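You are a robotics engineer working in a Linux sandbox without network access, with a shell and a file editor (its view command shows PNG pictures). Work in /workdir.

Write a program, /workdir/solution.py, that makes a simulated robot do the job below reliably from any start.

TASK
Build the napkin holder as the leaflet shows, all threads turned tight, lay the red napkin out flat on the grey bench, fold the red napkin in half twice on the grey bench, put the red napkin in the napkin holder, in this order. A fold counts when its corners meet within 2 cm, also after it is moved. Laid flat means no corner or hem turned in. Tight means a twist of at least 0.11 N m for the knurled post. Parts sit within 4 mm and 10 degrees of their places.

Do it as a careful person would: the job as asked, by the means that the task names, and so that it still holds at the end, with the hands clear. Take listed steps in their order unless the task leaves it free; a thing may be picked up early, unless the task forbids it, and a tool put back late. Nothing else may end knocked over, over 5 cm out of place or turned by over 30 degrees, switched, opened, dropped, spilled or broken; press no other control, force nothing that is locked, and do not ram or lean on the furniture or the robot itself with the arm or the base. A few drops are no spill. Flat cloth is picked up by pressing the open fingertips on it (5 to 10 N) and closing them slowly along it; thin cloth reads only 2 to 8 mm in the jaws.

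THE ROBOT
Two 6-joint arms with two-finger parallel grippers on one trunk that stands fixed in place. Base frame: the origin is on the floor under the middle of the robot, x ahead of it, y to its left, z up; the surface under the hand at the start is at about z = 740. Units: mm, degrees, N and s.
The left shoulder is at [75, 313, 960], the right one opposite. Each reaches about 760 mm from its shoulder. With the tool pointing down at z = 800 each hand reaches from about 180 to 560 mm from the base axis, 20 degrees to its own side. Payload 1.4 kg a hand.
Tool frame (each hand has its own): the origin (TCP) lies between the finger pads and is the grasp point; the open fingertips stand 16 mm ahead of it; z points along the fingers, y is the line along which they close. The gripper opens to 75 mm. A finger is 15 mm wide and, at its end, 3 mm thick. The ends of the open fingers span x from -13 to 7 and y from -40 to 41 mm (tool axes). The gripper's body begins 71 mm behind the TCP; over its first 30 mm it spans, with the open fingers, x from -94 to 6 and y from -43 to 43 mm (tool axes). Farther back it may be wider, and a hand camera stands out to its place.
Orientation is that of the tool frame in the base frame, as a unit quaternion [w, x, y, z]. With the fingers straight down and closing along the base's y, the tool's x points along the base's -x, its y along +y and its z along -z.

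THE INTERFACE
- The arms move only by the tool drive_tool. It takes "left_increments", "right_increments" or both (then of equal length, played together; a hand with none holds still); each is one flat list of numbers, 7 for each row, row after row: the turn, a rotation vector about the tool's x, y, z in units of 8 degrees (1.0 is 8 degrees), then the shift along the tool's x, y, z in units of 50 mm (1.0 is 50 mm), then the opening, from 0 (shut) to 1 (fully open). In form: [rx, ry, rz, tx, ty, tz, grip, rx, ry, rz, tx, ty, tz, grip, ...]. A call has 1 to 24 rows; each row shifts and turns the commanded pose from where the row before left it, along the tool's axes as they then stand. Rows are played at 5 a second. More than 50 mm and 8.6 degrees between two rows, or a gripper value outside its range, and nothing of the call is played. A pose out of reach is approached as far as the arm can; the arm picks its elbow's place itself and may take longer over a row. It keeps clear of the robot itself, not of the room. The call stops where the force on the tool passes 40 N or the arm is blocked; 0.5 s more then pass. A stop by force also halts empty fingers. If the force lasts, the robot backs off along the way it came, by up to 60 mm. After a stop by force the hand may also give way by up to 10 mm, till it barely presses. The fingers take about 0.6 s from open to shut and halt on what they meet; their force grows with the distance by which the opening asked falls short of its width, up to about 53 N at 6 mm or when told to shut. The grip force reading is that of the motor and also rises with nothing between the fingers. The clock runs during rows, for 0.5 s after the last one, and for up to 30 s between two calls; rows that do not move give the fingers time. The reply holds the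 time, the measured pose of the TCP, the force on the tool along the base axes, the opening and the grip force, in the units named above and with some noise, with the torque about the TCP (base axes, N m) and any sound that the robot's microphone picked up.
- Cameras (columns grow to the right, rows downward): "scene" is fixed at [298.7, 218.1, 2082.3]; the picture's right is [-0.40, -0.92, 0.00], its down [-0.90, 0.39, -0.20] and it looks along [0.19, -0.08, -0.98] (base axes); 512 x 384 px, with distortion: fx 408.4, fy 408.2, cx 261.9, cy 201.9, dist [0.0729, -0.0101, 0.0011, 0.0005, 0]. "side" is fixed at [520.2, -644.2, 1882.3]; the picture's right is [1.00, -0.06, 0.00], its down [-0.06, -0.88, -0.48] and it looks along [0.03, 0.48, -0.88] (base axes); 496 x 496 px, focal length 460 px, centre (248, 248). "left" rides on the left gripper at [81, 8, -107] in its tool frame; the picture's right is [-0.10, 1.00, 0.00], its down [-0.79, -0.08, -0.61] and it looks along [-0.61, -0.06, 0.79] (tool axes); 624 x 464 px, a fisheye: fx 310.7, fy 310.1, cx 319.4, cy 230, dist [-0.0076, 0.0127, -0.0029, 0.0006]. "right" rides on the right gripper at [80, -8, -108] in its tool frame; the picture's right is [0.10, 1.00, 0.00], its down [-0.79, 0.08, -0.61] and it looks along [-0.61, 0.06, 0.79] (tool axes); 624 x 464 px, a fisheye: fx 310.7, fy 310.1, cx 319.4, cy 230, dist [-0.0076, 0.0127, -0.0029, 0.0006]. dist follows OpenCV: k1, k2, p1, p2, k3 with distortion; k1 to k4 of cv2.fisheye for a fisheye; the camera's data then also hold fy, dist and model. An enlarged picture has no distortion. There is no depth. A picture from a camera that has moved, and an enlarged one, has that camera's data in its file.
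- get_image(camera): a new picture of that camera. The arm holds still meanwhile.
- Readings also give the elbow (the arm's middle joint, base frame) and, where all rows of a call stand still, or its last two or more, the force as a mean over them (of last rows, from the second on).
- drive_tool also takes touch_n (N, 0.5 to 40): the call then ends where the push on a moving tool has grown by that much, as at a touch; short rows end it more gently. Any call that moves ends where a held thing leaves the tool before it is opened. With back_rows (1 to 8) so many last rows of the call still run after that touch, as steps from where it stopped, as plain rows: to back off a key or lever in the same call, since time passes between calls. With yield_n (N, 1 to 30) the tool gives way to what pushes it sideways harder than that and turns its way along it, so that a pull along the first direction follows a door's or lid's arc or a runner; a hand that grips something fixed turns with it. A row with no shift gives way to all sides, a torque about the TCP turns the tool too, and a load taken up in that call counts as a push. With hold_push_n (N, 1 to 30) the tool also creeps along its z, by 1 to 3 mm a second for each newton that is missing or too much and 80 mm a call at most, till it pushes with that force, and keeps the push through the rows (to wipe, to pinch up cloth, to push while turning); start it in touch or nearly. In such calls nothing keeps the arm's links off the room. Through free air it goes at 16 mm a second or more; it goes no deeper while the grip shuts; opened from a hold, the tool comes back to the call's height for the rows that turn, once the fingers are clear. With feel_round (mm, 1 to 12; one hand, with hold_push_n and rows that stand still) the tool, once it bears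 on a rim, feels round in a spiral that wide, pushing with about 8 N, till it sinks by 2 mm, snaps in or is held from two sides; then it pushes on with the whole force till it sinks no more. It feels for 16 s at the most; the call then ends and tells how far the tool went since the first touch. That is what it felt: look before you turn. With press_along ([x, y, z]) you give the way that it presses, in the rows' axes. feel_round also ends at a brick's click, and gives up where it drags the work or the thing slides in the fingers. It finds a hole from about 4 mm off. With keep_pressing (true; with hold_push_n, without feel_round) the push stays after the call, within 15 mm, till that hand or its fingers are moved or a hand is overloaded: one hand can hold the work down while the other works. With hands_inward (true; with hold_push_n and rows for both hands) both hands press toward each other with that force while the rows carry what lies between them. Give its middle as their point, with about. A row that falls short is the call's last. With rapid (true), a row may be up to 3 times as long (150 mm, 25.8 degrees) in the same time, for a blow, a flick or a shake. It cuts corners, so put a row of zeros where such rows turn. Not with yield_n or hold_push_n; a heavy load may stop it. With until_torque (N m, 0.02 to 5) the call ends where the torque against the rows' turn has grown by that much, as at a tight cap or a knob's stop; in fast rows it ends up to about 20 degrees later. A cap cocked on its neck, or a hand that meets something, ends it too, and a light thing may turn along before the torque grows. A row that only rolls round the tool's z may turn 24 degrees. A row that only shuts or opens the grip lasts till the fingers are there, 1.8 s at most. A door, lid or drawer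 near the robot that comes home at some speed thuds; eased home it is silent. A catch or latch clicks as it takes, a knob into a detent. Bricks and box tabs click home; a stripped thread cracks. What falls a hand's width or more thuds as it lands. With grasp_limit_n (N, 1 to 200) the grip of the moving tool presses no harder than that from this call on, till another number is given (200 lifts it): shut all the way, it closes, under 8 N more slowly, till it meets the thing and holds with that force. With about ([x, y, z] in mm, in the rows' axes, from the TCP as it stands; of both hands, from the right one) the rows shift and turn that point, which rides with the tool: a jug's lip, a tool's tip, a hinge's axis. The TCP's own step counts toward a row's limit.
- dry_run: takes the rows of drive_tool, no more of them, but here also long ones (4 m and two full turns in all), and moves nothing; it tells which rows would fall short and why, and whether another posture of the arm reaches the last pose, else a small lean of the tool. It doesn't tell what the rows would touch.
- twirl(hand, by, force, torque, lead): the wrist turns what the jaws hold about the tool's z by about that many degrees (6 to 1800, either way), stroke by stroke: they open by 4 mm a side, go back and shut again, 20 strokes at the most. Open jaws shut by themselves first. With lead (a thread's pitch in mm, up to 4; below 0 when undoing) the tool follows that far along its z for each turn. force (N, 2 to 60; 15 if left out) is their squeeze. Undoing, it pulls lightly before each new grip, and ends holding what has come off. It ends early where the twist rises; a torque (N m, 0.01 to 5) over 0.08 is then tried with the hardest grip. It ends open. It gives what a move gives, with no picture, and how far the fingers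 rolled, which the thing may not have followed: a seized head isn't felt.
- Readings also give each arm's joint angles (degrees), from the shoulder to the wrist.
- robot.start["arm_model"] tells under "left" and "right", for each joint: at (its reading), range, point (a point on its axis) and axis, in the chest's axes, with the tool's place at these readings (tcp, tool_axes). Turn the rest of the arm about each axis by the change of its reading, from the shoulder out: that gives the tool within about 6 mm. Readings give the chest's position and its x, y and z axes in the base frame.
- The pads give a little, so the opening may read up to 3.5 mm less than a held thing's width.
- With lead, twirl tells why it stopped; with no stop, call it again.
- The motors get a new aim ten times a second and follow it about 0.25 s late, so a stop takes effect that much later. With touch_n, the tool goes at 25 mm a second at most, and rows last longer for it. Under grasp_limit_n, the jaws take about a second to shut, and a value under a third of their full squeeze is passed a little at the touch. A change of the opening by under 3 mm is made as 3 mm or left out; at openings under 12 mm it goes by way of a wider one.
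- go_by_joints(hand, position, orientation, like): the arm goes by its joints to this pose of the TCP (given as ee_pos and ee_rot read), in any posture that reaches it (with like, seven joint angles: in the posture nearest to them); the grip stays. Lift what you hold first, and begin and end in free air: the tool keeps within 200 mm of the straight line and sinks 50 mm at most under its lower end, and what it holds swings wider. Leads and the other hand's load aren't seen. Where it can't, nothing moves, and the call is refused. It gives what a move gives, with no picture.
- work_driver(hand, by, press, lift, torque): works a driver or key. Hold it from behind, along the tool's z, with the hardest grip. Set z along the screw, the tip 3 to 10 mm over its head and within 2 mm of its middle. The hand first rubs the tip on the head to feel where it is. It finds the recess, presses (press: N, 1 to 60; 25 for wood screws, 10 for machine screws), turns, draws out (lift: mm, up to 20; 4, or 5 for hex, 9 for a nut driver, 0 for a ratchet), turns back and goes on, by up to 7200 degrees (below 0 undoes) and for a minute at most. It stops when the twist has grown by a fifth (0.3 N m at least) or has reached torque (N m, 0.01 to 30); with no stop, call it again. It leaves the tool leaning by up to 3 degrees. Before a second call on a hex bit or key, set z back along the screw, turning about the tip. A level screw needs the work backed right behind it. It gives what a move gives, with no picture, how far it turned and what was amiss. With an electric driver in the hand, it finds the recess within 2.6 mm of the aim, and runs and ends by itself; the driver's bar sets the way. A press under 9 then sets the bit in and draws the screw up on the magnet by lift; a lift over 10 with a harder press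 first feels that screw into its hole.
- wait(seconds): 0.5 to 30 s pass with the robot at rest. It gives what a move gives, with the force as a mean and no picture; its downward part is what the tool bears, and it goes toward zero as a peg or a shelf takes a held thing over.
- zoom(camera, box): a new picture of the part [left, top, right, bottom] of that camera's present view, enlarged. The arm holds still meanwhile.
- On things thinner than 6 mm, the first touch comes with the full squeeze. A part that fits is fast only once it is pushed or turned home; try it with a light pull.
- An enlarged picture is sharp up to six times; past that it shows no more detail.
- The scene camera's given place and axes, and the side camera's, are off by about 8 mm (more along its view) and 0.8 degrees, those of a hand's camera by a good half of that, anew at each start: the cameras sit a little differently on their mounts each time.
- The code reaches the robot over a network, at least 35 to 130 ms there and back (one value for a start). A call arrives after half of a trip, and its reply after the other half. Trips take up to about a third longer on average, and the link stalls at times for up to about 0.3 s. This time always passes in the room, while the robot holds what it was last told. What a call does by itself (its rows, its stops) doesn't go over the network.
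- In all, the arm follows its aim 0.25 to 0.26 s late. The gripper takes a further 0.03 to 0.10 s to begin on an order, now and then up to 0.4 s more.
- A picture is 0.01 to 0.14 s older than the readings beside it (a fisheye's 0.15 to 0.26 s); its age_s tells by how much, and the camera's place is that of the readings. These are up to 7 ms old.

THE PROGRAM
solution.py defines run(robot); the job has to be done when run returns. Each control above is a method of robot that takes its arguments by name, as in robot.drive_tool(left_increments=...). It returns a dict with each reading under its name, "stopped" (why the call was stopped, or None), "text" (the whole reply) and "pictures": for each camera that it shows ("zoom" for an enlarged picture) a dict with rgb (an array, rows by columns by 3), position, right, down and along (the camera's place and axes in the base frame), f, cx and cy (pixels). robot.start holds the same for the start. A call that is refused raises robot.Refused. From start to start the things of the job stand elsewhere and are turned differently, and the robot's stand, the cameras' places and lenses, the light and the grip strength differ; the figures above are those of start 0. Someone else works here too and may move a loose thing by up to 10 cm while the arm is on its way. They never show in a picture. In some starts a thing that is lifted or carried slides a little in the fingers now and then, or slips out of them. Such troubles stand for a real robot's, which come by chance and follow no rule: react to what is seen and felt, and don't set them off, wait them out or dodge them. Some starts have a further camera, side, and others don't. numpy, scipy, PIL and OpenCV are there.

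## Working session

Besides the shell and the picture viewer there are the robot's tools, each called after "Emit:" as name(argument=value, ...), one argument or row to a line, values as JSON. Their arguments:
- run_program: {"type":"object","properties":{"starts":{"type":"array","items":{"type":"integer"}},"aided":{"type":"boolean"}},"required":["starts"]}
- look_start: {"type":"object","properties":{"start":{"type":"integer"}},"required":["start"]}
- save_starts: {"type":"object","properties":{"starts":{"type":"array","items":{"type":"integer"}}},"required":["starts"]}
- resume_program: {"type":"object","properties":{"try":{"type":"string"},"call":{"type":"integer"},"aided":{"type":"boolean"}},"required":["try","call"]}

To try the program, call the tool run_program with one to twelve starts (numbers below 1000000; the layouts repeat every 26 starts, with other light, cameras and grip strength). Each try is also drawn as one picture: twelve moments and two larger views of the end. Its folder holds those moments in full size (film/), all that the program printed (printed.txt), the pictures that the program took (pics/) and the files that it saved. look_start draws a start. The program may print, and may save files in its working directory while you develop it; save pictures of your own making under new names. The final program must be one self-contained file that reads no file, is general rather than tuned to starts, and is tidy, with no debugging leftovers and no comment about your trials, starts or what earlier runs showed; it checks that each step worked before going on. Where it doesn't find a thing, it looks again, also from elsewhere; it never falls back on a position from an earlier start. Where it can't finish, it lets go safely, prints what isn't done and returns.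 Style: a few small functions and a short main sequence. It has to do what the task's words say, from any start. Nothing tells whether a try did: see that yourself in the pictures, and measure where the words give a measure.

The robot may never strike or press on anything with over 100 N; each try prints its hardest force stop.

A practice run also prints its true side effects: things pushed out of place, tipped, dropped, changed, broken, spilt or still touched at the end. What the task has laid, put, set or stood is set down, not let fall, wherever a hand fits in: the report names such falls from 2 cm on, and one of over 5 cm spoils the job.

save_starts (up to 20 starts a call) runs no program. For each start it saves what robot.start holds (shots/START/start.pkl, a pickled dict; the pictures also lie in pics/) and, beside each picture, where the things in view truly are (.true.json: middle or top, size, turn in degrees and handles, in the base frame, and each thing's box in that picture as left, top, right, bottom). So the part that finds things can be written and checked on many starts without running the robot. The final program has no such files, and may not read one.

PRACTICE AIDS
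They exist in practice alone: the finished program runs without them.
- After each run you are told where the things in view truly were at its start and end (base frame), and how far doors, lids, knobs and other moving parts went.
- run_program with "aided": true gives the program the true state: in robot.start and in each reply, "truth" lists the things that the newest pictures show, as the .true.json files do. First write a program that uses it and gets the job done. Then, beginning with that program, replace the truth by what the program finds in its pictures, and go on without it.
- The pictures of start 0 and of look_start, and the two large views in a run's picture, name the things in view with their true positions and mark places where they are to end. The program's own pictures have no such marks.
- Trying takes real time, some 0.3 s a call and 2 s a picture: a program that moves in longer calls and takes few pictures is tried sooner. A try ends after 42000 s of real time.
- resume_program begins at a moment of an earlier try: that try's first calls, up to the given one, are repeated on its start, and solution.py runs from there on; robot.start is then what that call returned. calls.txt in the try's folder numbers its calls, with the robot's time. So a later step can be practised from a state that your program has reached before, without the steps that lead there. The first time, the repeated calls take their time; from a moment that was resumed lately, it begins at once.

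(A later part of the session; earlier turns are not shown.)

```bash
cd /workdir
for s in 34 38 43 46 47 48 49 50; do echo "== $s"; awk '/STORY FLAT/{f=1} f' runs/154_start$s/log.txt | grep "STORY\|pinched\|ST laid\|scooped\|floors\|down" | cut -c1-110 | awk '/STORY r$/{exit} {print}' | sed 's/   pinched //; s/STORY //; s/np.float64//g; s/dict_values//' | tr '\n' ';' | sed 's/  */ /g'; echo; done
```

```text
== 34
FLAT34;ST laid 372 533 x-266 -8 259 -0 y -7 260 -6 -273 z -1 -1 -1 -1;6:99;F;left tilt 0.0 width 2.2 miss -0.5;right tilt 0.0 width 2.2 miss 5.5; down [2.2, 2.2];ST laid 8 377 x 159 167 171 172 y-197 -195 180 180 z 0 -1 -1 -1;7:(1,8)b3;ST laid 8 377 x 159 167 171 172 y-197 -195 180 180 z 0 -1 -1 -1;w*;left tilt 0 width 1.9;ST laid 8 375 x 160 168 175 173 y-191 -190 184 184 z-49 -51 -51 -50;9:(2,8)b5;ST laid 8 375 x 160 168 175 173 y-191 -190 184 184 z-49 -51 -51 -50;w*;left tilt 0 width 1.9;ST laid 8 377 x 151 159 156 154 y-188 -187 189 187 z-50 -51 -51 -50;11:(3,8)b7;ST laid 8 377 x 151 159 156 154 y-188 -187 189 187 z-50 -51 -51 -50;T;ST laid 8 372 x -82 -77 179 177 y-187 -191 78 79 z 1 -1 -1 0;13:(2,8);no;F;left tilt -0.6 width 1.9 miss -7.6;right tilt -0.6 width 2.2 miss 14.3;left tilt 0.5 width 2.6 miss 2.2;right tilt -1.9 width 2.2 miss 10.8;right tilt -3.2 width 2.2 miss 13.3;right tilt -4.5 width 2.2 miss 8.3;[a pinch did not take];ST laid 11 328 x 256 258 -16 -6 y -67 -60 117 112 z 0 -1 -1 -1;14:(7,11);no;F;left tilt -0.6 width 3.4 miss 6.8;right tilt -0.6 width 3.0 miss 10.0;left tilt -1.6 width 2.9 miss 8.6;right tilt -1.9 width 2.6 miss -3.7;left tilt -2.8 width 4.2 miss 9.1;left tilt -4.1 width 4.0 miss 10.5;[a pinch did not take];STOPPED;END;
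== 38
FLAT30;ST laid 370 530 x -5 257 -2 -262 y 268 5 -262 4 z -1 1 -1 2;7:97;F;left tilt 0.0 width 1.7 miss -0.5;right tilt 0.0 width 1.7 miss -2.6; down [1.7, 1.7];ST laid 5 377 x 168 169 169 170 y-187 -185 190 188 z 1 -1 -1 4;8:(3,5)b1;ST laid 5 377 x 168 169 169 170 y-187 -185 190 188 z 1 -1 -1 4;w*;left tilt 0 width 7.2;ST laid 6 366 x 166 168 176 176 y-184 -184 182 178 z-49 -51 -51 -46;10:(3,6)b5;ST laid 6 366 x 166 168 176 176 y-184 -184 182 178 z-49 -51 -51 -46;w*;left tilt 0 width 2.1;ST laid 9 363 x 161 163 163 164 y-180 -183 180 172 z-49 -51 -51 -46;12:(4,9)b12;ST laid 9 363 x 161 163 163 164 y-180 -183 180 172 z-49 -51 -51 -46;T;[the left hand is blocked];ST laid 10 374 x -41 -41 189 184 y-208 -212 84 77 z 2 -1 -1 4;14:(5,10);F;left tilt -0.6 width 3.2 miss 0.8;right tilt -0.6 width 1.9 miss 0.9; down [3.0, 1.9];ST laid 15 22 x 166 171 170 156 y 89 86 68 74 z 3 -1 -1 -2;15:<22>;no;STOW; floors ([(0.6578908979141715), (1.4417695143278024)]) [array([-1.3, -0.2, 0; scooped None [2.1, 2.1]; down [2.1, 2.1];ST laid 13 16 x 180 180 180 168 y 71 71 57 61 z 3 0 -1 -1;16:<16>;no;DONE;END;
== 43
FLAT37;ST laid 364 526 x -15 350 311 -48 y 186 142 -225 -173 z 1 -1 -1 -1;7:96;F;left tilt 0.0 width 2.2 miss -3.0;right tilt 0.0 width 2.2 miss -6.8;right tilt 1.0 width 2.2 miss -9.1;right tilt 2.3 width 2.2 miss -5.3; down [2.2, 2.2];ST laid 10 378 x 171 173 163 164 y 186 181 -192 -182 z -1 0 -1 -1;8:(5,10)b-1;ST laid 10 378 x 171 173 163 164 y 186 181 -192 -182 z -1 0 -1 -1;w*;left tilt 1.5 width 1.9;ST laid 9 372 x 161 162 146 148 y 186 177 -185 -179 z-51 -50 -51 -51;10:(6,9)b6;ST laid 9 372 x 161 162 146 148 y 186 177 -185 -179 z-51 -50 -51 -51;w*;left tilt 1.5 width 8.1;ST laid 21 366 x 155 155 146 149 y 189 168 -176 -177 z-51 -47 -50 -51;12:(3,21)b21;ST laid 21 366 x 155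 155 146 149 y 189 168 -176 -177 z-51 -47 -50 -51;T;ST laid 17 372 x 185 175 -31 -29 y 98 84 -204 -206 z -1 2 0 -1;14:(3,17);F;left tilt -0.6 width 2.2 miss -0.2;right tilt -0.6 width 3.0 miss 4.8; down [2.2, 3.0];ST laid 13 28 x 167 150 152 165 y 87 74 101 98 z -1 -2 -1 -1;15:<28>;STOW; floors ([(2.83679518535439), (1.0821525146312752)]) [array([-1.8, 2.2, 2.8; scooped stopped in row 6 (left hand): the force on the tool passed i [4.8, 2.2]; down [1.5, 2.2];ST laid 79 122 x 120 91 167 202 y 0 51 76 -1 z -1 -1 -1 -1;16:26;no;ST laid 79 122 x 120 91 167 202 y 0 51 76 -1 z -1 -1 -1 -1;17:26;
== 46
FLAT50;ST laid 372 530 x -2 -253 -0 262 y-273 2 257 -7 z 2 8 2 -1;8:98;F;left tilt 0.0 width 2.2 miss -0.2;right tilt 0.0 width 2.2 miss -0.8; down [2.2, 2.2];ST laid 14 380 x 175 172 173 174 y 192 -180 -188 188 z 1 10 -1 -1;9:(5,14)b1;ST laid 14 380 x 175 172 173 174 y 192 -180 -188 188 z 1 10 -1 -1;w*;left tilt 0 width 2.4;ST laid 14 374 x 174 172 174 173 y 191 -175 -183 187 z-49 -40 -51 -51;11:(5,14)b1;ST laid 14 374 x 174 172 174 173 y 191 -175 -183 187 z-49 -40 -51 -51;w*;left tilt 0 width 3.5;ST laid 13 372 x 180 168 169 179 y 187 -177 -184 183 z-49 -40 -51 -51;13:(5,13)b0;ST laid 13 372 x 180 168 169 179 y 187 -177 -184 183 z-49 -40 -51 -51;w*;left tilt 0 width 3.3;ST laid 18 369 x 175 160 162 177 y 181 -171 -185 184 z-48 -40 -51 -51;15:(5,18)b11;ST laid 18 369 x 175 160 162 177 y 181 -171 -185 184 z-48 -40 -51 -51;T;ST laid 18 371 x -40 172 182 -41 y 201 -83 -93 204 z 2 10 -1 -1;17:(4,18);F;left tilt -0.6 width 2.0 miss 5.7;right tilt -0.6 width 4.2 miss -5.9;left tilt -1.4 width 2.2 miss 3.7;right tilt 0.2 width 1.8 miss -3.9; down [2.2, 1.8];ST laid 38 75 x 161 112 186 154 y -90 -53 -62 -89 z -1 -1 1 -1;18:(7,38);no;[check_second_fold];ST laid 38 75 x 161 112 186 154 y -90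 -53 -62 -89 z -1 -1 1 -1;19:(7,38);
== 47
FLAT54;ST laid 366 528 x-272 -22 245 -2 y -8 259 9 -269 z -1 10 -1 -1;12:97;F;left tilt 0.0 width 1.9 miss -0.4;right tilt 0.0 width 2.4 miss -1.2; down [1.9, 2.2];ST laid 4 377 x 172 168 170 173 y-183 192 188 -185 z -1 -1 -1 -1;13:(2,4)b1;ST laid 4 377 x 172 168 170 173 y-183 192 188 -185 z -1 -1 -1 -1;w*;left tilt 1.5 width 1.7;ST laid 8 373 x 159 162 163 158 y-184 189 181 -180 z-51 -51 -50 -50;15:(4,8)b15;ST laid 8 373 x 159 162 163 158 y-184 189 181 -180 z-51 -51 -50 -50;T;ST laid 8 366 x -39 185 182 -37 y-200 90 84 -197 z -1 -1 1 0;17:(4,8);F;left tilt -0.6 width 3.6 miss -0.6;right tilt -0.6 width 2.4 miss -0.9; down [3.4, 2.4];ST laid 12 17 x 173 171 157 172 y 96 83 89 95 z -1 -1 -1 0;18:<17>;drag;[the hands cannot bring the n];ST laid 12 17 x 173 171 157 172 y 96 83 89 95 z -1 -1 -1 0;19:<17>;drag;STOW; floors ([(-0.6162275251687106), (2.369792009934258)]) [array([-0.9, 0.3, -0; scooped None [2.0, 2.0]; down [2.0, 2.0];ST laid 16 35 x 179 159 144 176 y 87 81 86 89 z -1 -1 -1 1;20:<35>;DONE;END;
== 48
FLAT37;ST laid 365 520 x 297 -61 -63 308 y 184 186 -191 -181 z 0 -1 -1 -1;9:98;F;left tilt 0.0 width 2.3 miss 0.8;right tilt 0.0 width 2.1 miss 2.9; down [2.1, 2.1];ST laid 8 379 x 162 168 170 169 y 179 184 -195 -189 z 1 -1 1 3;10:(6,8)b0;ST laid 8 379 x 162 168 170 169 y 179 184 -195 -189 z 1 -1 1 3;w*;left tilt 0 width 1.9;ST laid 8 376 x 150 155 172 170 y 188 194 -182 -174 z-49 -51 -49 -47;12:(8,8)b4;ST laid 8 376 x 150 155 172 170 y 188 194 -182 -174 z-49 -51 -49 -47;w*;left tilt 0 width 3.4;ST laid 17 376 x 145 149 159 156 y 184 190 -185 -169 z-50 -51 -49 -47;14:(8,17)b11;ST laid 17 376 x 145 149 159 156 y 184 190 -185 -169 z-50 -51 -49 -47;T;ST laid 17 377 x 173 182 -56 -46 y 78 80 -213 -199 z 0 -1 1 3;16:(9,17);F;left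 tilt -0.6 width 2.1 miss 4.5;right tilt -0.6 width 2.3 miss -11.5;right tilt 0.7 width 2.9 miss -8.2;right tilt 1.9 width 3.6 miss -5.7;right tilt 2.7 width 2.7 miss -5.3; down [2.1, 2.7];ST laid 13 30 x 142 168 172 156 y 71 74 66 71 z -1 -1 1 3;17:<30>;drag;STOW; floors ([(1.866685791644045), (2.0958154292810605)]) [array([-0.4, -0. , 1.; scooped None [2.1, 3.6]; down [2.1, 3.6];ST laid 18 37 x 153 182 186 168 y 82 81 65 66 z -1 -1 1 3;18:<37>;DONE;END;
== 49
FLAT78;ST laid 366 528 x 253 -2 -257 1 y 2 -262 6 265 z 10 2 5 10;14:96;F;left tilt 0.0 width 1.8 miss 1.2;right tilt 0.0 width 1.8 miss 0.9; down [1.8, 1.8];ST laid 17 375 x 159 165 164 164 y-184 -185 190 181 z 11 -1 -1 13;15:(13,17)b0;ST laid 17 375 x 159 165 164 164 y-184 -185 190 181 z 11 -1 -1 13;w*;left tilt 1.5 width 2.4;ST laid 17 362 x 152 158 158 157 y-180 -181 181 172 z-40 -51 -51 -37;17:(13,17)b3;ST laid 17 362 x 152 158 158 157 y-180 -181 181 172 z-40 -51 -51 -37;w*;left tilt 1.5 width 2.4;ST laid 17 358 x 155 162 159 158 y-178 -179 179 170 z-40 -51 -51 -37;19:(13,17)b4;ST laid 17 358 x 155 162 159 158 y-178 -179 179 170 z-40 -51 -51 -37;w*;left tilt 1.5 width 2.4;ST laid 17 355 x 154 161 164 162 y-177 -179 176 166 z-40 -51 -51 -37;21:(13,17)b4;ST laid 17 355 x 154 161 164 162 y-177 -179 176 166 z-40 -51 -51 -37;w*;left tilt 1.5 width 2.4;ST laid 17 350 x 154 161 167 166 y-175 -176 174 165 z-40 -51 -51 -37;23:(13,17)b3;ST laid 17 350 x 154 161 167 166 y-175 -176 174 165 z-40 -51 -51 -37;H;left tilt 1.5 width 4.5;right tilt 1.5 width 3.0; down [4.5, 2.7];STOPPED;END;
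== 50
FLAT36;ST laid 372 527 x-260 4 266 9 y 14 -253 5 274 z -1 -13 6 -1;7:99;F;left tilt 0.0 width 2.3 miss 2.0;right tilt 0.0 width 1.8 miss 4.2; down [2.3, 1.8];ST laid 8 377 x 169 171 172 170 y 192 -185 -182 191 z -1 -1 6 -1;8:(1,8)b2;ST laid 8 377 x 169 171 172 170 y 192 -185 -182 191 z -1 -1 6 -1;w*;left tilt 0 width 3.2;ST laid 7 377 x 178 149 151 178 y 187 -189 -185 186 z-51 -51 -45 -51;10:(1,7)b4;ST laid 7 377 x 178 149 151 178 y 187 -189 -185 186 z-51 -51 -45 -51;w*;left tilt 0 width 2.0;ST laid 7 376 x 154 158 160 155 y 194 -182 -178 193 z-51 -51 -46 -51;12:(1,7)b7;ST laid 7 376 x 154 158 160 155 y 194 -182 -178 193 z-51 -51 -46 -51;T;ST laid 8 377 x -55 180 177 -54 y 209 -85 -81 208 z -1 -1 6 -1;14:(2,8);F;left tilt -0.6 width 1.6 miss 1.3;right tilt -0.6 width 1.6 miss 5.5;right tilt -1.4 width 3.4 miss 7.1;right tilt -2.4 width 2.2 miss -7.0;right tilt -1.4 width 2.3 miss 6.6;[a pinch did not take];ST laid 22 319 x 238 -69 -48 236 y -36 -124 -123 -33 z -1 -1 5 0;15:(4,22);no;F;left tilt -0.6 width 2.2 miss 2.9;right tilt -0.6 width 2.0 miss 4.4; down [2.2, 2.0];ST laid 63 160 x 169 169 116 176 y -59 -85 -119 29 z 2 -1 -1 -1;16:28;no;[check_second_fold];ST laid 63 160 x 169 169 116 176 y -59 -85 -119 29 z 2 -1 -1 -1;17:28;
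```

```bash
cd /workdir/dev && rm -f ../a.png && ../py pick.py 154 4 400 34/n13 48/n16 50/n14 46/n17 38/n14 47/n17 43/n14 49/n23 38/n15 38/n16 47/n18 47/n20 2>&1 | tail -3
```

```text
(no output)
```

View /workdir/a.png

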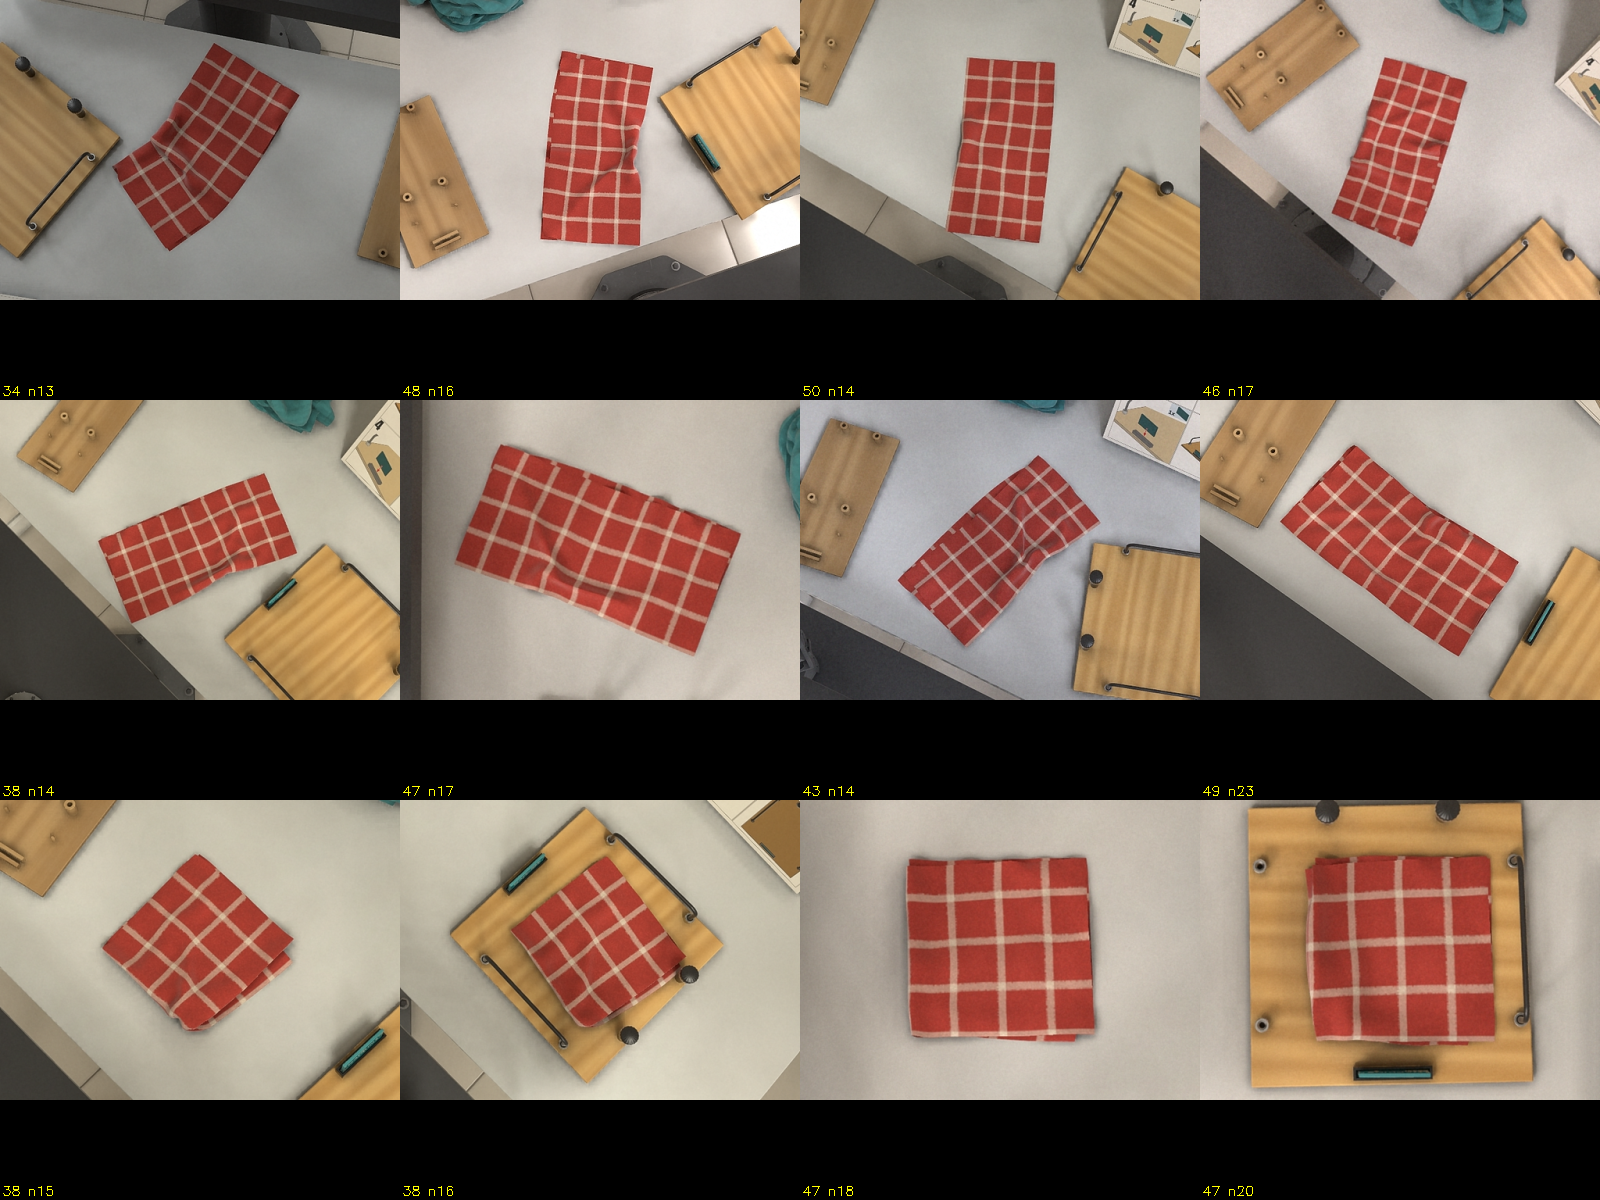

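```bash
cd /workdir
cd dev && rm -f ../a.png && ../py pick.py 154 6 270 41/n06@ 41/n08@ 41/n10@ 41/n11@ 41/n15@ 41/n16@ 41/n17@ 41/n20@ 41/n23@ 41/n24@ 41/n25@ 41/n28@ 38/n03@ 38/n05@ 48/n02@ 48/n06@ 49/n11@ 49/n13@ 2>&1 | tail -3
```

```text
(no output)
```

View /workdir/a.png

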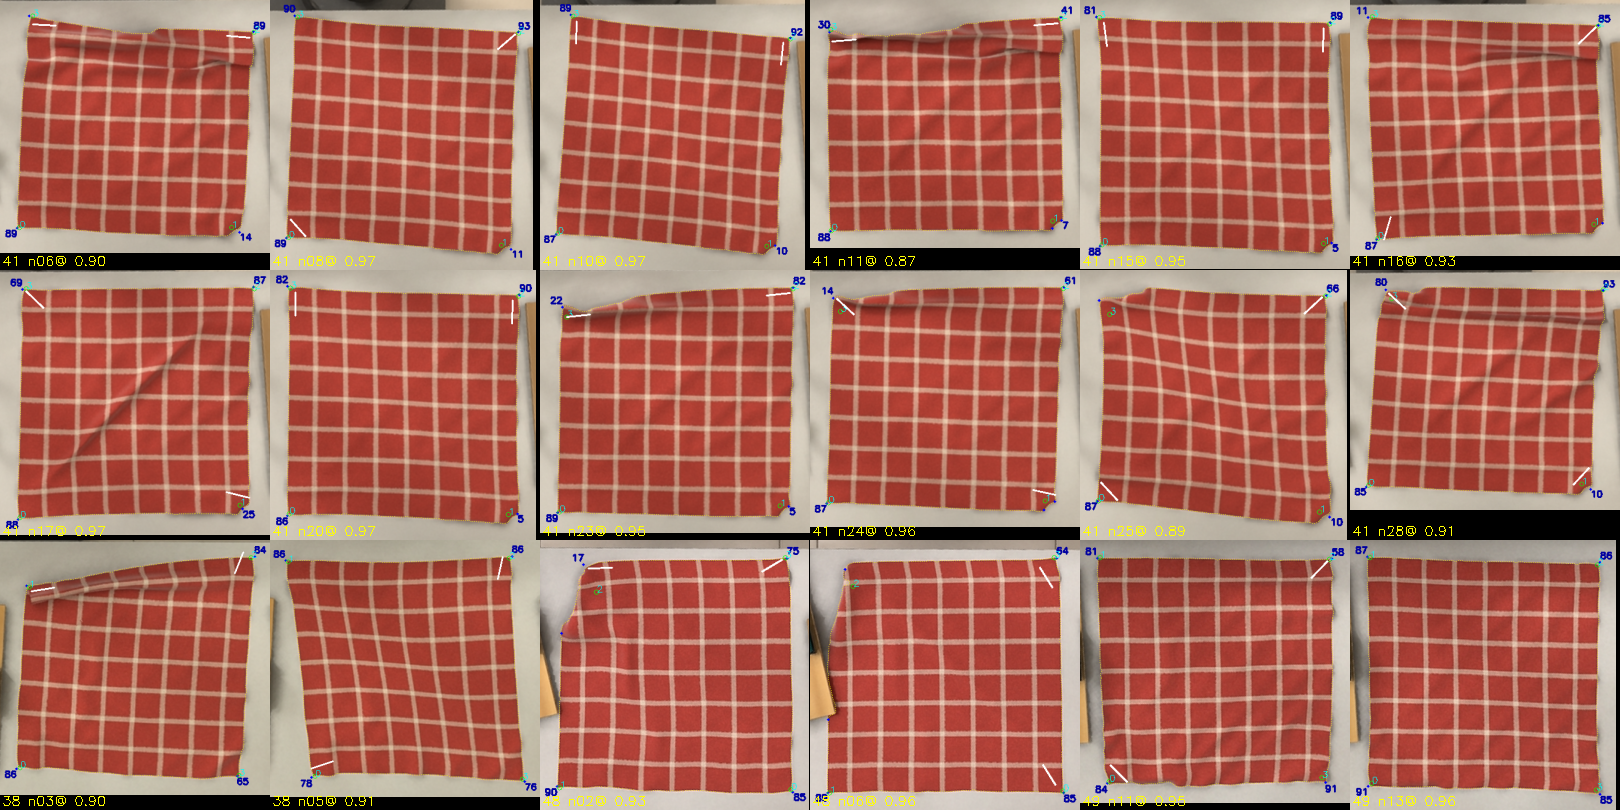

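```bash
cd /workdir/dev && rm -f ../a.png && cat > firsts.py <<'EOF'
from vc import *
import glob,sys
rows=[]
for run in sorted(glob.glob('/workdir/runs/141_*')+glob.glob('/workdir/runs/154_*')+sum((glob.glob(f'/workdir/runs/{r}_*') for r in sys.argv[1:]),[])):
    r=run.split('/')[-1]
    if not os.path.exists(run+'/n02.pk'): continue
    c=cl(r,'n01'); o=cl(r,'n02').open
    im=drawcloth(c,c.tc,pad=15); s=228/max(im.shape[:2]); im=cv2.resize(im,None,fx=s,fy=s); t=np.zeros((228,228,3),np.uint8); t[:im.shape[0],:im.shape[1]]=im
    cv2.putText(t,f'{r[9:]} {o}',(2,222),0,.5,(255,255,0),1); rows.append((o,t))
rows=[t for o,t in sorted(rows,key=lambda x:-x[0])]
while len(rows)%7: rows.append(rows[0]*0)
save('/workdir/a.png',np.vstack([np.hstack(rows[i:i+7]) for i in range(0,len(rows),7)]))
EOF
../py firsts.py
```

```text
(no output)
```

View /workdir/a.png

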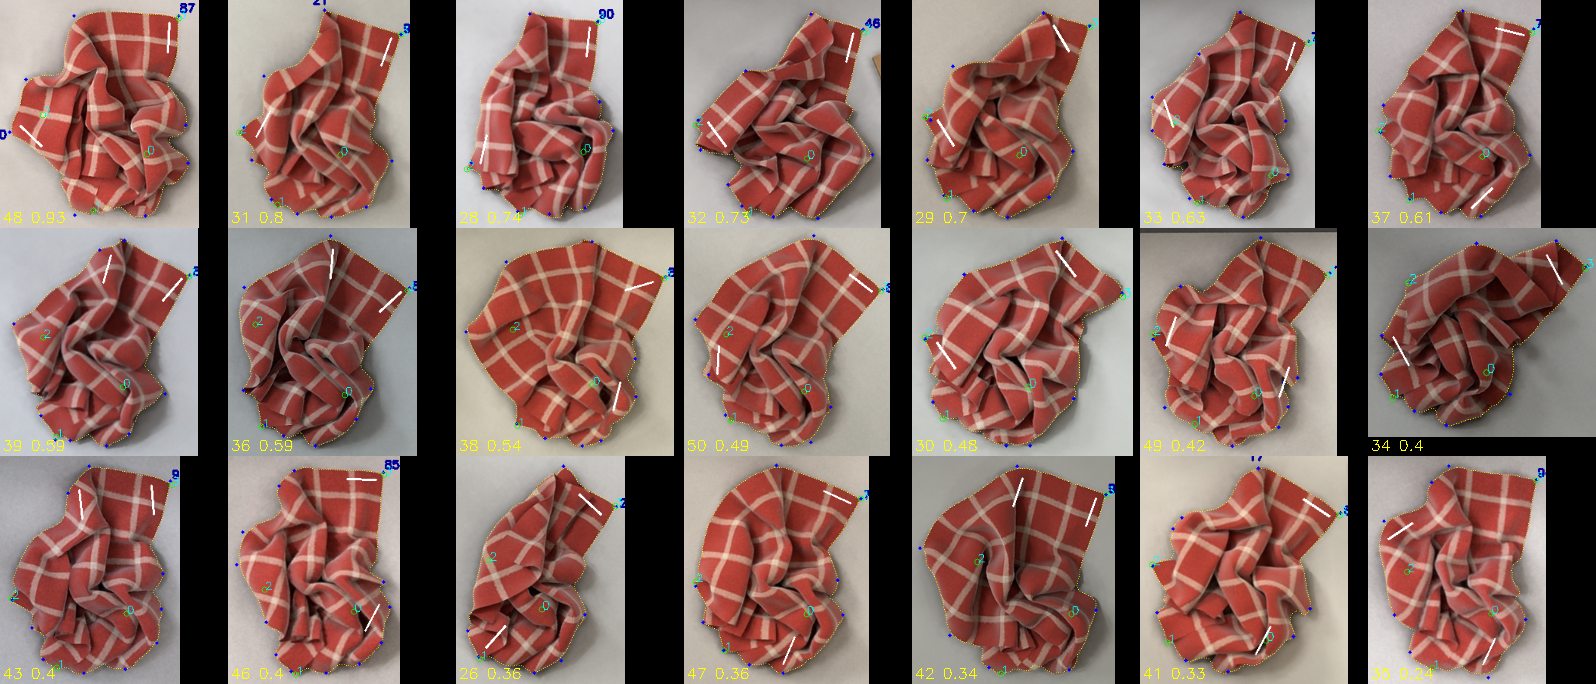

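```bash
cd /workdir/dev && cat > tipdata.py <<'EOF'
from vc import *
import glob,sys,re
from multiprocessing import Pool
def feats(c,t):
    i=norm(c.outline-t.place).argmin(); p=c.outline[i]; n=len(c.outline)
    ang=lambda arm: np.degrees(np.arccos(np.clip(unit(c.outline[(i+arm)%n]-p)@unit(c.outline[i-arm]-p),-1,1)))
    d=norm(c.plan.points[...,:2]-p); inn=c.depth>2.5; top=np.percentile(c.red[inn],75)
    return [ang(10),ang(16),t.angle,t.true,*[np.percentile(c.red[inn&(d<r)],8)/top for r in (16,24,32)],np.std(c.plan.logs[...,0][inn&(d<24)]),np.mean(c.plan.logs[...,0][inn&(d<24)])-np.median(c.plan.logs[...,0][inn])]
def one(f):
    r,name=f.split('/')[-2],f.split('/')[-1][:-3]
    try: c=cl(r,name)
    except Exception: return []
    if not len(c.tc) or c.open>0.85: return []
    out=[]
    for t in c.tips:
        try: out.append((r,name,c.open,t.place,feats(c,t),norm(c.tc-t.place).min()))
        except Exception: pass
    return out
if __name__=='__main__':
    fs=sorted(glob.glob('/workdir/runs/141_*/n??.pk')+glob.glob('/workdir/runs/154_*/n??.pk'))
    pickle.dump(sum(Pool(2).map(one,fs),[]),open('/tmp/tips.pk','wb'))
EOF
time ../py tipdata.py && ../py - <<'EOF'
import pickle,numpy as np
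from scipy.optimize import minimize
np.set_printoptions(precision=2,suppress=True,linewidth=160)
D=pickle.load(open('/tmp/tips.pk','rb')); F=np.array([d[4] for d in D]); y=np.array([d[5]<16 for d in D])
print(len(y),y.mean(),'true>.4:',(F[:,3]>.4).sum(),y[F[:,3]>.4].mean())
m=F[:,3]<=.4; F,y=F[m],y[m]; print(y.sum(),len(y))
for k,n in enumerate('a10 a16 a26 true r16 r24 r32 sd lum'.split()): print(n,np.percentile(F[y,k],[10,25,50,75,90]),np.percentile(F[~y,k],[10,25,50,75,90]))
for cols in ([2],[0],[0,5],[0,2,5],[0,2,5,7],[0,2,4,5,6,7,8]):
    A=np.c_[(F[:,cols]-F[:,cols].mean(0))/F[:,cols].std(0),np.ones(len(F))]
    r=minimize(lambda w: np.mean(np.logaddexp(0,-(2*y-1)*(A@w))),np.zeros(A.shape[1])); p=1/(1+np.exp(-A@r.x)); w=r.x[:-1]/F[:,cols].std(0)
    print(cols,round(r.fun,3),w.round(3).tolist(),round(r.x[-1]-w@F[:,cols].mean(0),2),[((p>t).sum(),y[p>t].mean().round(2)) for t in (.3,.5,.7)])
EOF
```

```text
2624 0.3487042682926829 true>.4: 675 0.7362962962962963
418 1949
a10 [104.72 112.28 122.6  145.22 160.02] [107.31 116.32 141.13 163.25 175.45]
a16 [ 95.19 103.93 113.15 135.19 144.28] [100.03 107.16 131.33 153.31 166.53]
a26 [ 82.86  95.23 103.9  125.77 138.66] [ 97.31 103.52 123.82 142.69 149.19]
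true [0.   0.   0.   0.   0.12] [0.   0.   0.   0.   0.01]
r16 [0.31 0.55 0.8  0.91 0.96] [0.24 0.25 0.27 0.56 0.76]
r24 [0.27 0.34 0.65 0.88 0.95] [0.24 0.25 0.27 0.34 0.66]
r32 [0.26 0.29 0.34 0.61 0.89] [0.24 0.25 0.26 0.3  0.42]
sd [0.03 0.04 0.07 0.11 0.16] [0.05 0.07 0.09 0.12 0.18]
lum [-0.19 -0.11 -0.05 -0.01  0.03] [-0.16 -0.08 -0.02  0.03  0.06]
[2] 0.477 [-0.035] 2.72 [(np.int64(559), np.float64(0.34)), (np.int64(40), np.float64(0.88)), (np.int64(1), np.float64(1.0))]
[0] 0.508 [-0.014] 0.52 [(np.int64(120), np.float64(0.18)), (np.int64(0), np.float64(nan)), (np.int64(0), np.float64(nan))]
[0, 5] 0.399 [-0.01, 4.904] -2.18 [(np.int64(449), np.float64(0.55)), (np.int64(301), np.float64(0.61)), (np.int64(113), np.float64(0.89))]
[0, 2, 5] 0.388 [0.002, -0.026, 4.585] -0.72 [(np.int64(466), np.float64(0.58)), (np.int64(316), np.float64(0.64)), (np.int64(121), np.float64(0.84))]
[0, 2, 5, 7] 0.388 [0.002, -0.026, 4.651, 0.952] -0.81 [(np.int64(473), np.float64(0.58)), (np.int64(311), np.float64(0.65)), (np.int64(119), np.float64(0.84))]
[0, 2, 4, 5, 6, 7, 8] 0.365 [-0.001, -0.022, 3.786, 1.291, 0.163, -1.832, -3.188] -1.3 [(np.int64(548), np.float64(0.55)), (np.int64(319), np.float64(0.69)), (np.int64(114), np.float64(0.89))]
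real	1m25.460s
user	2m34.537s
sys	0m10.472s
<stdin>:11: RuntimeWarning: Mean of empty slice.
numpy/_core/_methods.py:144: RuntimeWarning: invalid value encountered in scalar divide
  ret = ret.dtype.type(ret / rcount)
```

```bash
cd /workdir && ./py - <<'EOF'
from sub import sub
G='g_cloth.py'
sub(G, '''Tip = collections.namedtuple("Tip", "place ways angle true")  # a kink of the outline; `true` is near 1 at a flat corner of the napkin''',
'''# A kink of the outline. `true` is near 1 at a flat corner of the napkin, and `likely` also at one of which just the plain end shows.
Tip = collections.namedtuple("Tip", "place ways angle true likely")''')
sub(G, '''        return Tip(place if flaws[2] < 0.7 else self.outline[index], ways, angle, float(np.exp(-(flaws ** 4).sum())))''',
'''        true, inside = np.exp(-(flaws ** 4).sum()), self.depth > 2.5
        plain = np.percentile(np.r_[0, self.red[inside & (norm(self.plan.points[..., :2] - self.outline[index]) < 20)]], 8) / np.percentile(self.red[inside], 75)
        return Tip(place if flaws[2] < 0.7 else self.outline[index], ways, angle, true, max(true, 1 / (1 + np.exp(1 + angle / 40 - 4.6 * plain))))''')
sub('i_napkin.py', "90, 0.41)", "90, 0.41, 0.41)")
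EOF
python3 build.py; cd dev && cat > pulldata.py <<'EOF'
from vc import *
import glob,sys,re
from multiprocessing import Pool
def one(a):
    r,k,kind=a
    try: c=cl(r,'n%02d'%k); v=kept(r,'n%02d'%(k+1))
    except Exception: return None
    if len(c.marks)!=2 or not v.truth or not len(c.tc): return None
    P=np.array([(m[0]+m[1])/2 for m in c.marks]); T=[min(c.tips,key=lambda t:norm(t.place-p)) for p in P]; near=[norm(t.place-p)<45 for t,p in zip(T,P)]
    Q=np.array([t.place if n else p for t,n,p in zip(T,near,P)]); x0=c.outline[:,0].min()
    real=[norm(c.tc-p).argmin() if norm(c.tc-p).min()<45 else -1 for p in P]
    return dict(r=r,k=k,kind=kind,share=c.share,out=v.truth[0]['lies_open'],true=sum(t.true*n for t,n in zip(T,near)),likely=sum(t.likely*n for t,n in zip(T,near)),minl=min(t.likely*n for t,n in zip(T,near)),hempt=2-sum(near),
      span=norm(Q[0]-Q[1]),far0=Q[:,0].min()-x0,far1=Q[:,0].max()-x0,beyond=max(c.read(c.depth,np.linspace(*Q,20))),real=real,off=abs((c.centre-Q[0])@square_to(unit(Q[1]-Q[0]))))
if __name__=='__main__':
    jobs=[]
    for f in sum((sorted(glob.glob(f'/workdir/runs/{n}_*/story.txt')) for n in sys.argv[1:]),[]):
        s=open(f).read()
        for m in re.finditer(r'(\d+):\S+ ([rH]) (?=\d+:\S+ (\S+))',s): jobs.append((f.split('/')[-2],int(m[1]),m[2]+m[3][0]))
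    pickle.dump([d for d in Pool(2).map(one,jobs) if d],open('/tmp/pulls.pk','wb'))
EOF
../py pulldata.py 141 154 && cat > pullstat.py <<'EOF'
import pickle,numpy as np,collections
np.set_printoptions(precision=2,suppress=True,linewidth=160)
D=[d for d in pickle.load(open('/tmp/pulls.pk','rb')) if d['kind'][0]=='r']
def typ(d):
    a,b=d['real']
    return 'none' if max(a,b)<0 else ('one+hem' if d['hempt'] else 'one') if min(a,b)<0 else 'same' if a==b else 'diag' if abs(a-b)==2 else 'adj'
for lo,hi in((0,.42),(.42,.88)):
    S=[d for d in D if lo<d['share']<=hi]; print(lo,hi,len(S))
    for t in sorted({typ(d) for d in S}):
        o=[d for d in S if typ(d)==t]; print('  ',t,len(o),'out %.2f'%np.mean([d['out'] for d in o]),'thenH %.2f'%np.mean([d['kind'][1]=='H' for d in o]),{k:round(float(np.median([d[k] for d in o])),2) for k in('span','far0','far1','beyond','off','likely')})
    ks=['share','true','likely','hempt','span','far0','far1','beyond','off']; A=np.array([[d[k] for k in ks]+[1] for d in S]); y=100*np.array([d['out'] for d in S])
    w=np.linalg.lstsq(A,y,rcond=None)[0]; se=np.sqrt(np.diag(np.linalg.inv(A.T@A)))*np.std(y-A@w); print('  ',' '.join(f'{k} {a:.3f}+-{b:.3f}' for k,a,b in zip(ks,w,se)))
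EOF
../py pullstat.py
```

```text
0 0.42 113
   adj 35 out 0.49 thenH 0.31 {'span': 243.76, 'far0': 14.59, 'far1': 167.87, 'beyond': 28.69, 'off': 69.28, 'likely': 0.9}
   diag 14 out 0.30 thenH 0.00 {'span': 286.51, 'far0': 8.63, 'far1': 159.62, 'beyond': 21.58, 'off': 70.65, 'likely': 0.76}
   none 16 out 0.22 thenH 0.06 {'span': 192.61, 'far0': 4.03, 'far1': 8.66, 'beyond': 4.66, 'off': 96.83, 'likely': 0.45}
   one 36 out 0.37 thenH 0.08 {'span': 231.54, 'far0': 2.41, 'far1': 95.96, 'beyond': 20.55, 'off': 66.53, 'likely': 0.72}
   one+hem 12 out 0.42 thenH 0.25 {'span': 195.43, 'far0': -1.83, 'far1': 149.52, 'beyond': 28.23, 'off': 69.95, 'likely': 0.86}
   share 33.684+-44.740 true -2.825+-5.443 likely 11.683+-4.886 hempt 2.253+-4.698 span 0.047+-0.038 far0 -0.026+-0.037 far1 0.026+-0.019 beyond 0.423+-0.140 off 0.256+-0.140
0.42 0.88 96
   adj 62 out 0.70 thenH 0.50 {'span': 340.83, 'far0': 0.89, 'far1': 37.25, 'beyond': 5.33, 'off': 135.08, 'likely': 1.06}
   diag 3 out 0.63 thenH 0.33 {'span': 381.59, 'far0': -0.13, 'far1': 9.64, 'beyond': 1.41, 'off': 93.33, 'likely': 1.71}
   none 1 out 0.37 thenH 0.00 {'span': 341.1, 'far0': 168.15, 'far1': 189.03, 'beyond': 27.06, 'off': 68.8, 'likely': 0.81}
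   one 14 out 0.63 thenH 0.14 {'span': 256.54, 'far0': 5.1, 'far1': 46.1, 'beyond': 6.45, 'off': 144.59, 'likely': 0.93}
   one+hem 16 out 0.56 thenH 0.06 {'span': 239.36, 'far0': 16.74, 'far1': 48.54, 'beyond': 28.27, 'off': 120.61, 'likely': 0.85}
   share -21.165+-19.112 true 0.223+-6.469 likely 2.777+-7.190 hempt -5.238+-4.884 span 0.089+-0.029 far0 0.062+-0.031 far1 -0.042+-0.010 beyond 0.138+-0.169 off 0.225+-0.106
```

```bash
cd /workdir/dev && cat > pairdata.py <<'EOF'
from vc import *
import glob,sys,re
from multiprocessing import Pool
def one(f):
    r,name=f.split('/')[-2],f.split('/')[-1][:-3]
    try: c=cl(r,name)
    except Exception: return None
    if not len(c.tc) or c.open>0.85 or sorted(norm(c.tc[:,None]-c.tc).ravel())[6]<45: return None
    old={(tuple(a.place),tuple(b.place)):p for p,a,b,_ in holds(type('R',(),{'whims':lambda s,x:0})(),c,-X[:2])}
    out=[]
    for a,b in itertools.combinations(c.tips,2):
        span,along=norm(b.place-a.place),unit(b.place-a.place)
        if not 120<span<400: continue
        i,j=(norm(c.tc-t.place).argmin() for t in(a,b)); adj=abs(i-j)%2==1 and max(norm(c.tc[i]-a.place),norm(c.tc[j]-b.place))<30
        beyond=max(c.read(c.depth,np.linspace(a.place,b.place,20))); x0=c.outline[:,0].min()
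        bis=sum(t.likely*(unit(t.ways.sum(0))@w) for t,w in((a,along),(b,-along)))
        out.append([a.likely+b.likely,np.sqrt(a.likely)+np.sqrt(b.likely),a.true+b.true,span/100,max(0,span-100-600*c.share)/100,abs((c.centre-a.place)@square_to(along))/100,beyond/100,(max(a.place[0],b.place[0])-x0)/100,bis,(a.angle+b.angle)/100,old.get((tuple(a.place),tuple(b.place)),-999)/100,adj])
    return (r,name,c.share,np.array(out)) if out else None
if __name__=='__main__':
    fs=sorted(glob.glob('/workdir/runs/141_*/n??.pk')+glob.glob('/workdir/runs/154_*/n??.pk'))
    pickle.dump([d for d in Pool(2).map(one,fs) if d],open('/tmp/pairs.pk','wb'))
EOF
../py pairdata.py && ../py - <<'EOF'
import pickle,numpy as np
from scipy.optimize import minimize
from scipy.special import logsumexp
D=pickle.load(open('/tmp/pairs.pk','rb')); E=[d for d in D if d[3][:,-1].any()]; print(len(D),len(E),sum(d[2]<.42 for d in D),sum(d[2]<.42 for d in E))
N='likely sqrt true span rope off beyond far1 bis angle old'.split()
for cols in (['old'],['likely'],['sqrt'],['sqrt','off'],['sqrt','span','rope','off'],['sqrt','span','rope','beyond'],['sqrt','span','rope','off','beyond'],N[:-1]):
    c=[N.index(k) for k in cols]
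    r=minimize(lambda w: np.mean([logsumexp(d[3][:,c]@w)-logsumexp(d[3][d[3][:,-1]>0][:,c]@w) for d in E]),np.zeros(len(c)))
    hit=lambda S: round(np.mean([d[3][(d[3][:,c]@r.x).argmax(),-1] for d in S]),2)
    print(dict(zip(cols,r.x.round(2).tolist())),round(r.fun,2),hit([d for d in E if d[2]<.42]),hit([d for d in E if d[2]>=.42]))
EOF
```

```text
293 230 117 75
{'old': 2.06} 1.07 0.37 0.69
{'likely': 5.09} 1.02 0.49 0.66
{'sqrt': 5.87} 1.02 0.49 0.66
{'sqrt': 5.89, 'off': -0.08} 1.02 0.49 0.67
{'sqrt': 4.75, 'span': 2.96, 'rope': -3.73, 'off': 3.15} 0.89 0.56 0.74
{'sqrt': 4.92, 'span': 2.09, 'rope': -3.26, 'beyond': -3.25} 0.85 0.52 0.77
{'sqrt': 5.02, 'span': 1.74, 'rope': -3.02, 'off': -1.11, 'beyond': -4.04} 0.85 0.51 0.78
{'likely': 3.79, 'sqrt': 0.18, 'true': -0.74, 'span': 1.94, 'rope': -2.78, 'off': -0.16, 'beyond': -3.69, 'far1': -0.71, 'bis': 1.38, 'angle': 0.26} 0.73 0.56 0.83
```

```bash
cd /workdir && ./py - <<'EOF'
from sub import sub
I='i_napkin.py'; H='h_handling.py'
s=open('/workdir/src/'+I).read()
i=s.index('def holds'); j=s.index('def plan_spread')
s=s[:i]+'''def holds(room, cloth, loose):
    """Pairs of tips by which to lift the napkin, with their promise of being neighbouring corners: likely ones, with the cloth to one side of them,
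    on the `loose` side, which hung lowest, and wide apart, though not by the whole length of a napkin that lies like a rope."""
    on_hems = [(tip, point) for tip in cloth.tips if tip.true > 0.4 for point in hem_points(cloth, tip)]
    for a, b in [*itertools.combinations(cloth.tips, 2), *on_hems]:
        span, across = norm(b.place - a.place), square_to(unit(b.place - a.place))
        if 120 < span < NAPKIN + 25:
            bulk, beyond = (cloth.centre - a.place) @ across, max(cloth.read(cloth.depth, np.linspace(a.place, b.place, 20)))
            far, width = max(cloth.outline @ loose) - min(a.place @ loose, b.place @ loose), span - 1.5 * max(0, span - 100 - 600 * cloth.share)
            yield 150 * (a.likely + b.likely) + 0.7 * (width - beyond) + 0.4 * abs(bulk) - far / 4 + 10 * room.whims(()), a, b, across * np.sign(bulk)


'''+s[j:]
open('/workdir/src/'+I,'w').write(s)
sub(I, "90, 0.41, 0.41)", "90, 0.41, 0.2)")
sub(I, '''or the ends of a diagonal that falls short.
    The finger at the worse end presses less, so that it wipes outward over its corner."""''', '''or the ends of a diagonal that falls short."""''')
sub(I, '''        trues = np.array([max(tip.true * (norm(tip.place - end) < 20) for tip in cloth.tips) for end in (a, b)])
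        if 440 < norm(b - a) and (norm(b - a) < DIAGONAL - 6 or trues.min() < 0.2):
            presses = np.where(trues == trues.max(), 9, 4.5) if trues.min() < 0.3 else (6, 6)
            slides.append(Slide(room, np.array([a, b]) + np.outer((22, -22), unit(b - a)), widest=DIAGONAL - 26, presses=presses))''',
'''        if 440 < norm(b - a) < DIAGONAL - 8:
            slides.append(Slide(room, np.array([a, b]) + np.outer((22, -22), unit(b - a)), widest=DIAGONAL - 40))''')
sub(H, '''    def __init__(self, room, spots, motion=np.eye(4), widest=0.0, presses=(6, 6)):
        along = unit(spots[1] - spots[0])
        pinches = [[Pinch(spot, turn(Z, by)[:2, :2] @ along, opening=0, press=press) for by in range(0, 180, 30)] for spot, press in zip(spots, presses)]''',
'''    def __init__(self, room, spots, motion=np.eye(4), widest=0.0):
        along = unit(spots[1] - spots[0])
        pinches = [[Pinch(spot, turn(Z, by)[:2, :2] @ along, opening=0, press=6) for by in range(0, 180, 30)] for spot in spots]''')
EOF
grep -n "^def \|^class " src/e_parts.py src/f_assemble.py | sed 's/src\///; s/(.*//' | tr '\n' ' '; echo; grep -v "checkpoint" runs/154_start40/log.txt | tail -32 | cut -c1-150 | head -18; cut -c1-150 runs/154_start45/log.txt | head -14
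```

```text
e_parts.py:5:def grips_along e_parts.py:11:class Kind: e_parts.py:27:def post_kind e_parts.py:39:def rail_wire e_parts.py:48:def rail_kind e_parts.py:58:def plate_kind e_parts.py:71:class Part: e_parts.py:86:def list_parts e_parts.py:97:def shaded e_parts.py:107:def bench_plan e_parts.py:117:def disc e_parts.py:121:def heap_blocks e_parts.py:132:def find_clutter e_parts.py:146:def template e_parts.py:158:def likeness e_parts.py:168:def spots e_parts.py:189:def bedded e_parts.py:204:def screens e_parts.py:213:def outskirts e_parts.py:217:def enlarge e_parts.py:221:def match e_parts.py:242:def measure e_parts.py:251:def sight_board e_parts.py:260:def right_way_up e_parts.py:266:def spot e_parts.py:281:def search e_parts.py:304:def place_holder e_parts.py:311:def place_board e_parts.py:318:def relocate_boards e_parts.py:326:def relocate f_assemble.py:12:def backed f_assemble.py:16:def seat_margins f_assemble.py:25:def seating_grips f_assemble.py:34:def gaps_beside f_assemble.py:42:def plan_meeting f_assemble.py:74:def pick_margins f_assemble.py:90:def choose_pick f_assemble.py:110:def run_in f_assemble.py:118:def close_on f_assemble.py:129:def lift_out f_assemble.py:150:def swung f_assemble.py:171:def check_grasp f_assemble.py:190:def grounded f_assemble.py:197:def look_closely f_assemble.py:207:def take f_assemble.py:218:def pick_up f_assemble.py:239:def first_to_take f_assemble.py:250:def release f_assemble.py:256:def put_down f_assemble.py:279:def pass_on f_assemble.py:309:def sight_holder f_assemble.py:322:def watch f_assemble.py:337:def sight_seat f_assemble.py:362:def held_well f_assemble.py:368:def over_seat f_assemble.py:388:def hover f_assemble.py:397:def probes f_assemble.py:405:def push_in f_assemble.py:429:def stands_in f_assemble.py:438:def strokes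 f_assemble.py:446:def screw_on f_assemble.py:476:def click_in f_assemble.py:495:def slot_in f_assemble.py:510:def workable f_assemble.py:526:def lane f_assemble.py:531:def roomy f_assemble.py:536:def dragged f_assemble.py:543:def stands_free f_assemble.py:551:def socket_grips f_assemble.py:561:def plan_drag f_assemble.py:578:def drag_holder f_assemble.py:599:def fit_step f_assemble.py:621:def find_again f_assemble.py:632:def persist f_assemble.py:652:def build_holder 
   t169 rail 0.49 a7
   t170 rail 0.61 a7
   t171 rail 0.44 a7
   t172 rail 0.75 a7
   t173 rail 0.91 a0
   t174 rail 0.46 a7
   pick left 4.467861822983769 315 20
   t175 rail 0.00 a2
   t176 rail 0.00 a2
   t177 rail 0.55 a7
   t178 rail 0.47 a7
   t179 rail 0.30 a2
STORY [a rail is not where it was]
Trying again: a rail is not where it was.
   t180 0.96
   t181 1.00
   t182 rail 0.22 a2
   t183 rail 0.42 a7
   t0 0.92
   t1 0.97
   t2 holder 0.87
   t3 holder 0.87
   t4 holder 0.92
   t5 holder 0.95
   t6 holder 0.95
   t7 holder 0.90
   t8 board 0.97
   t9 board 0.98
   t10 board 0.93
   t11 board 0.96
   t12 board 0.97
   t13 board 0.97
```

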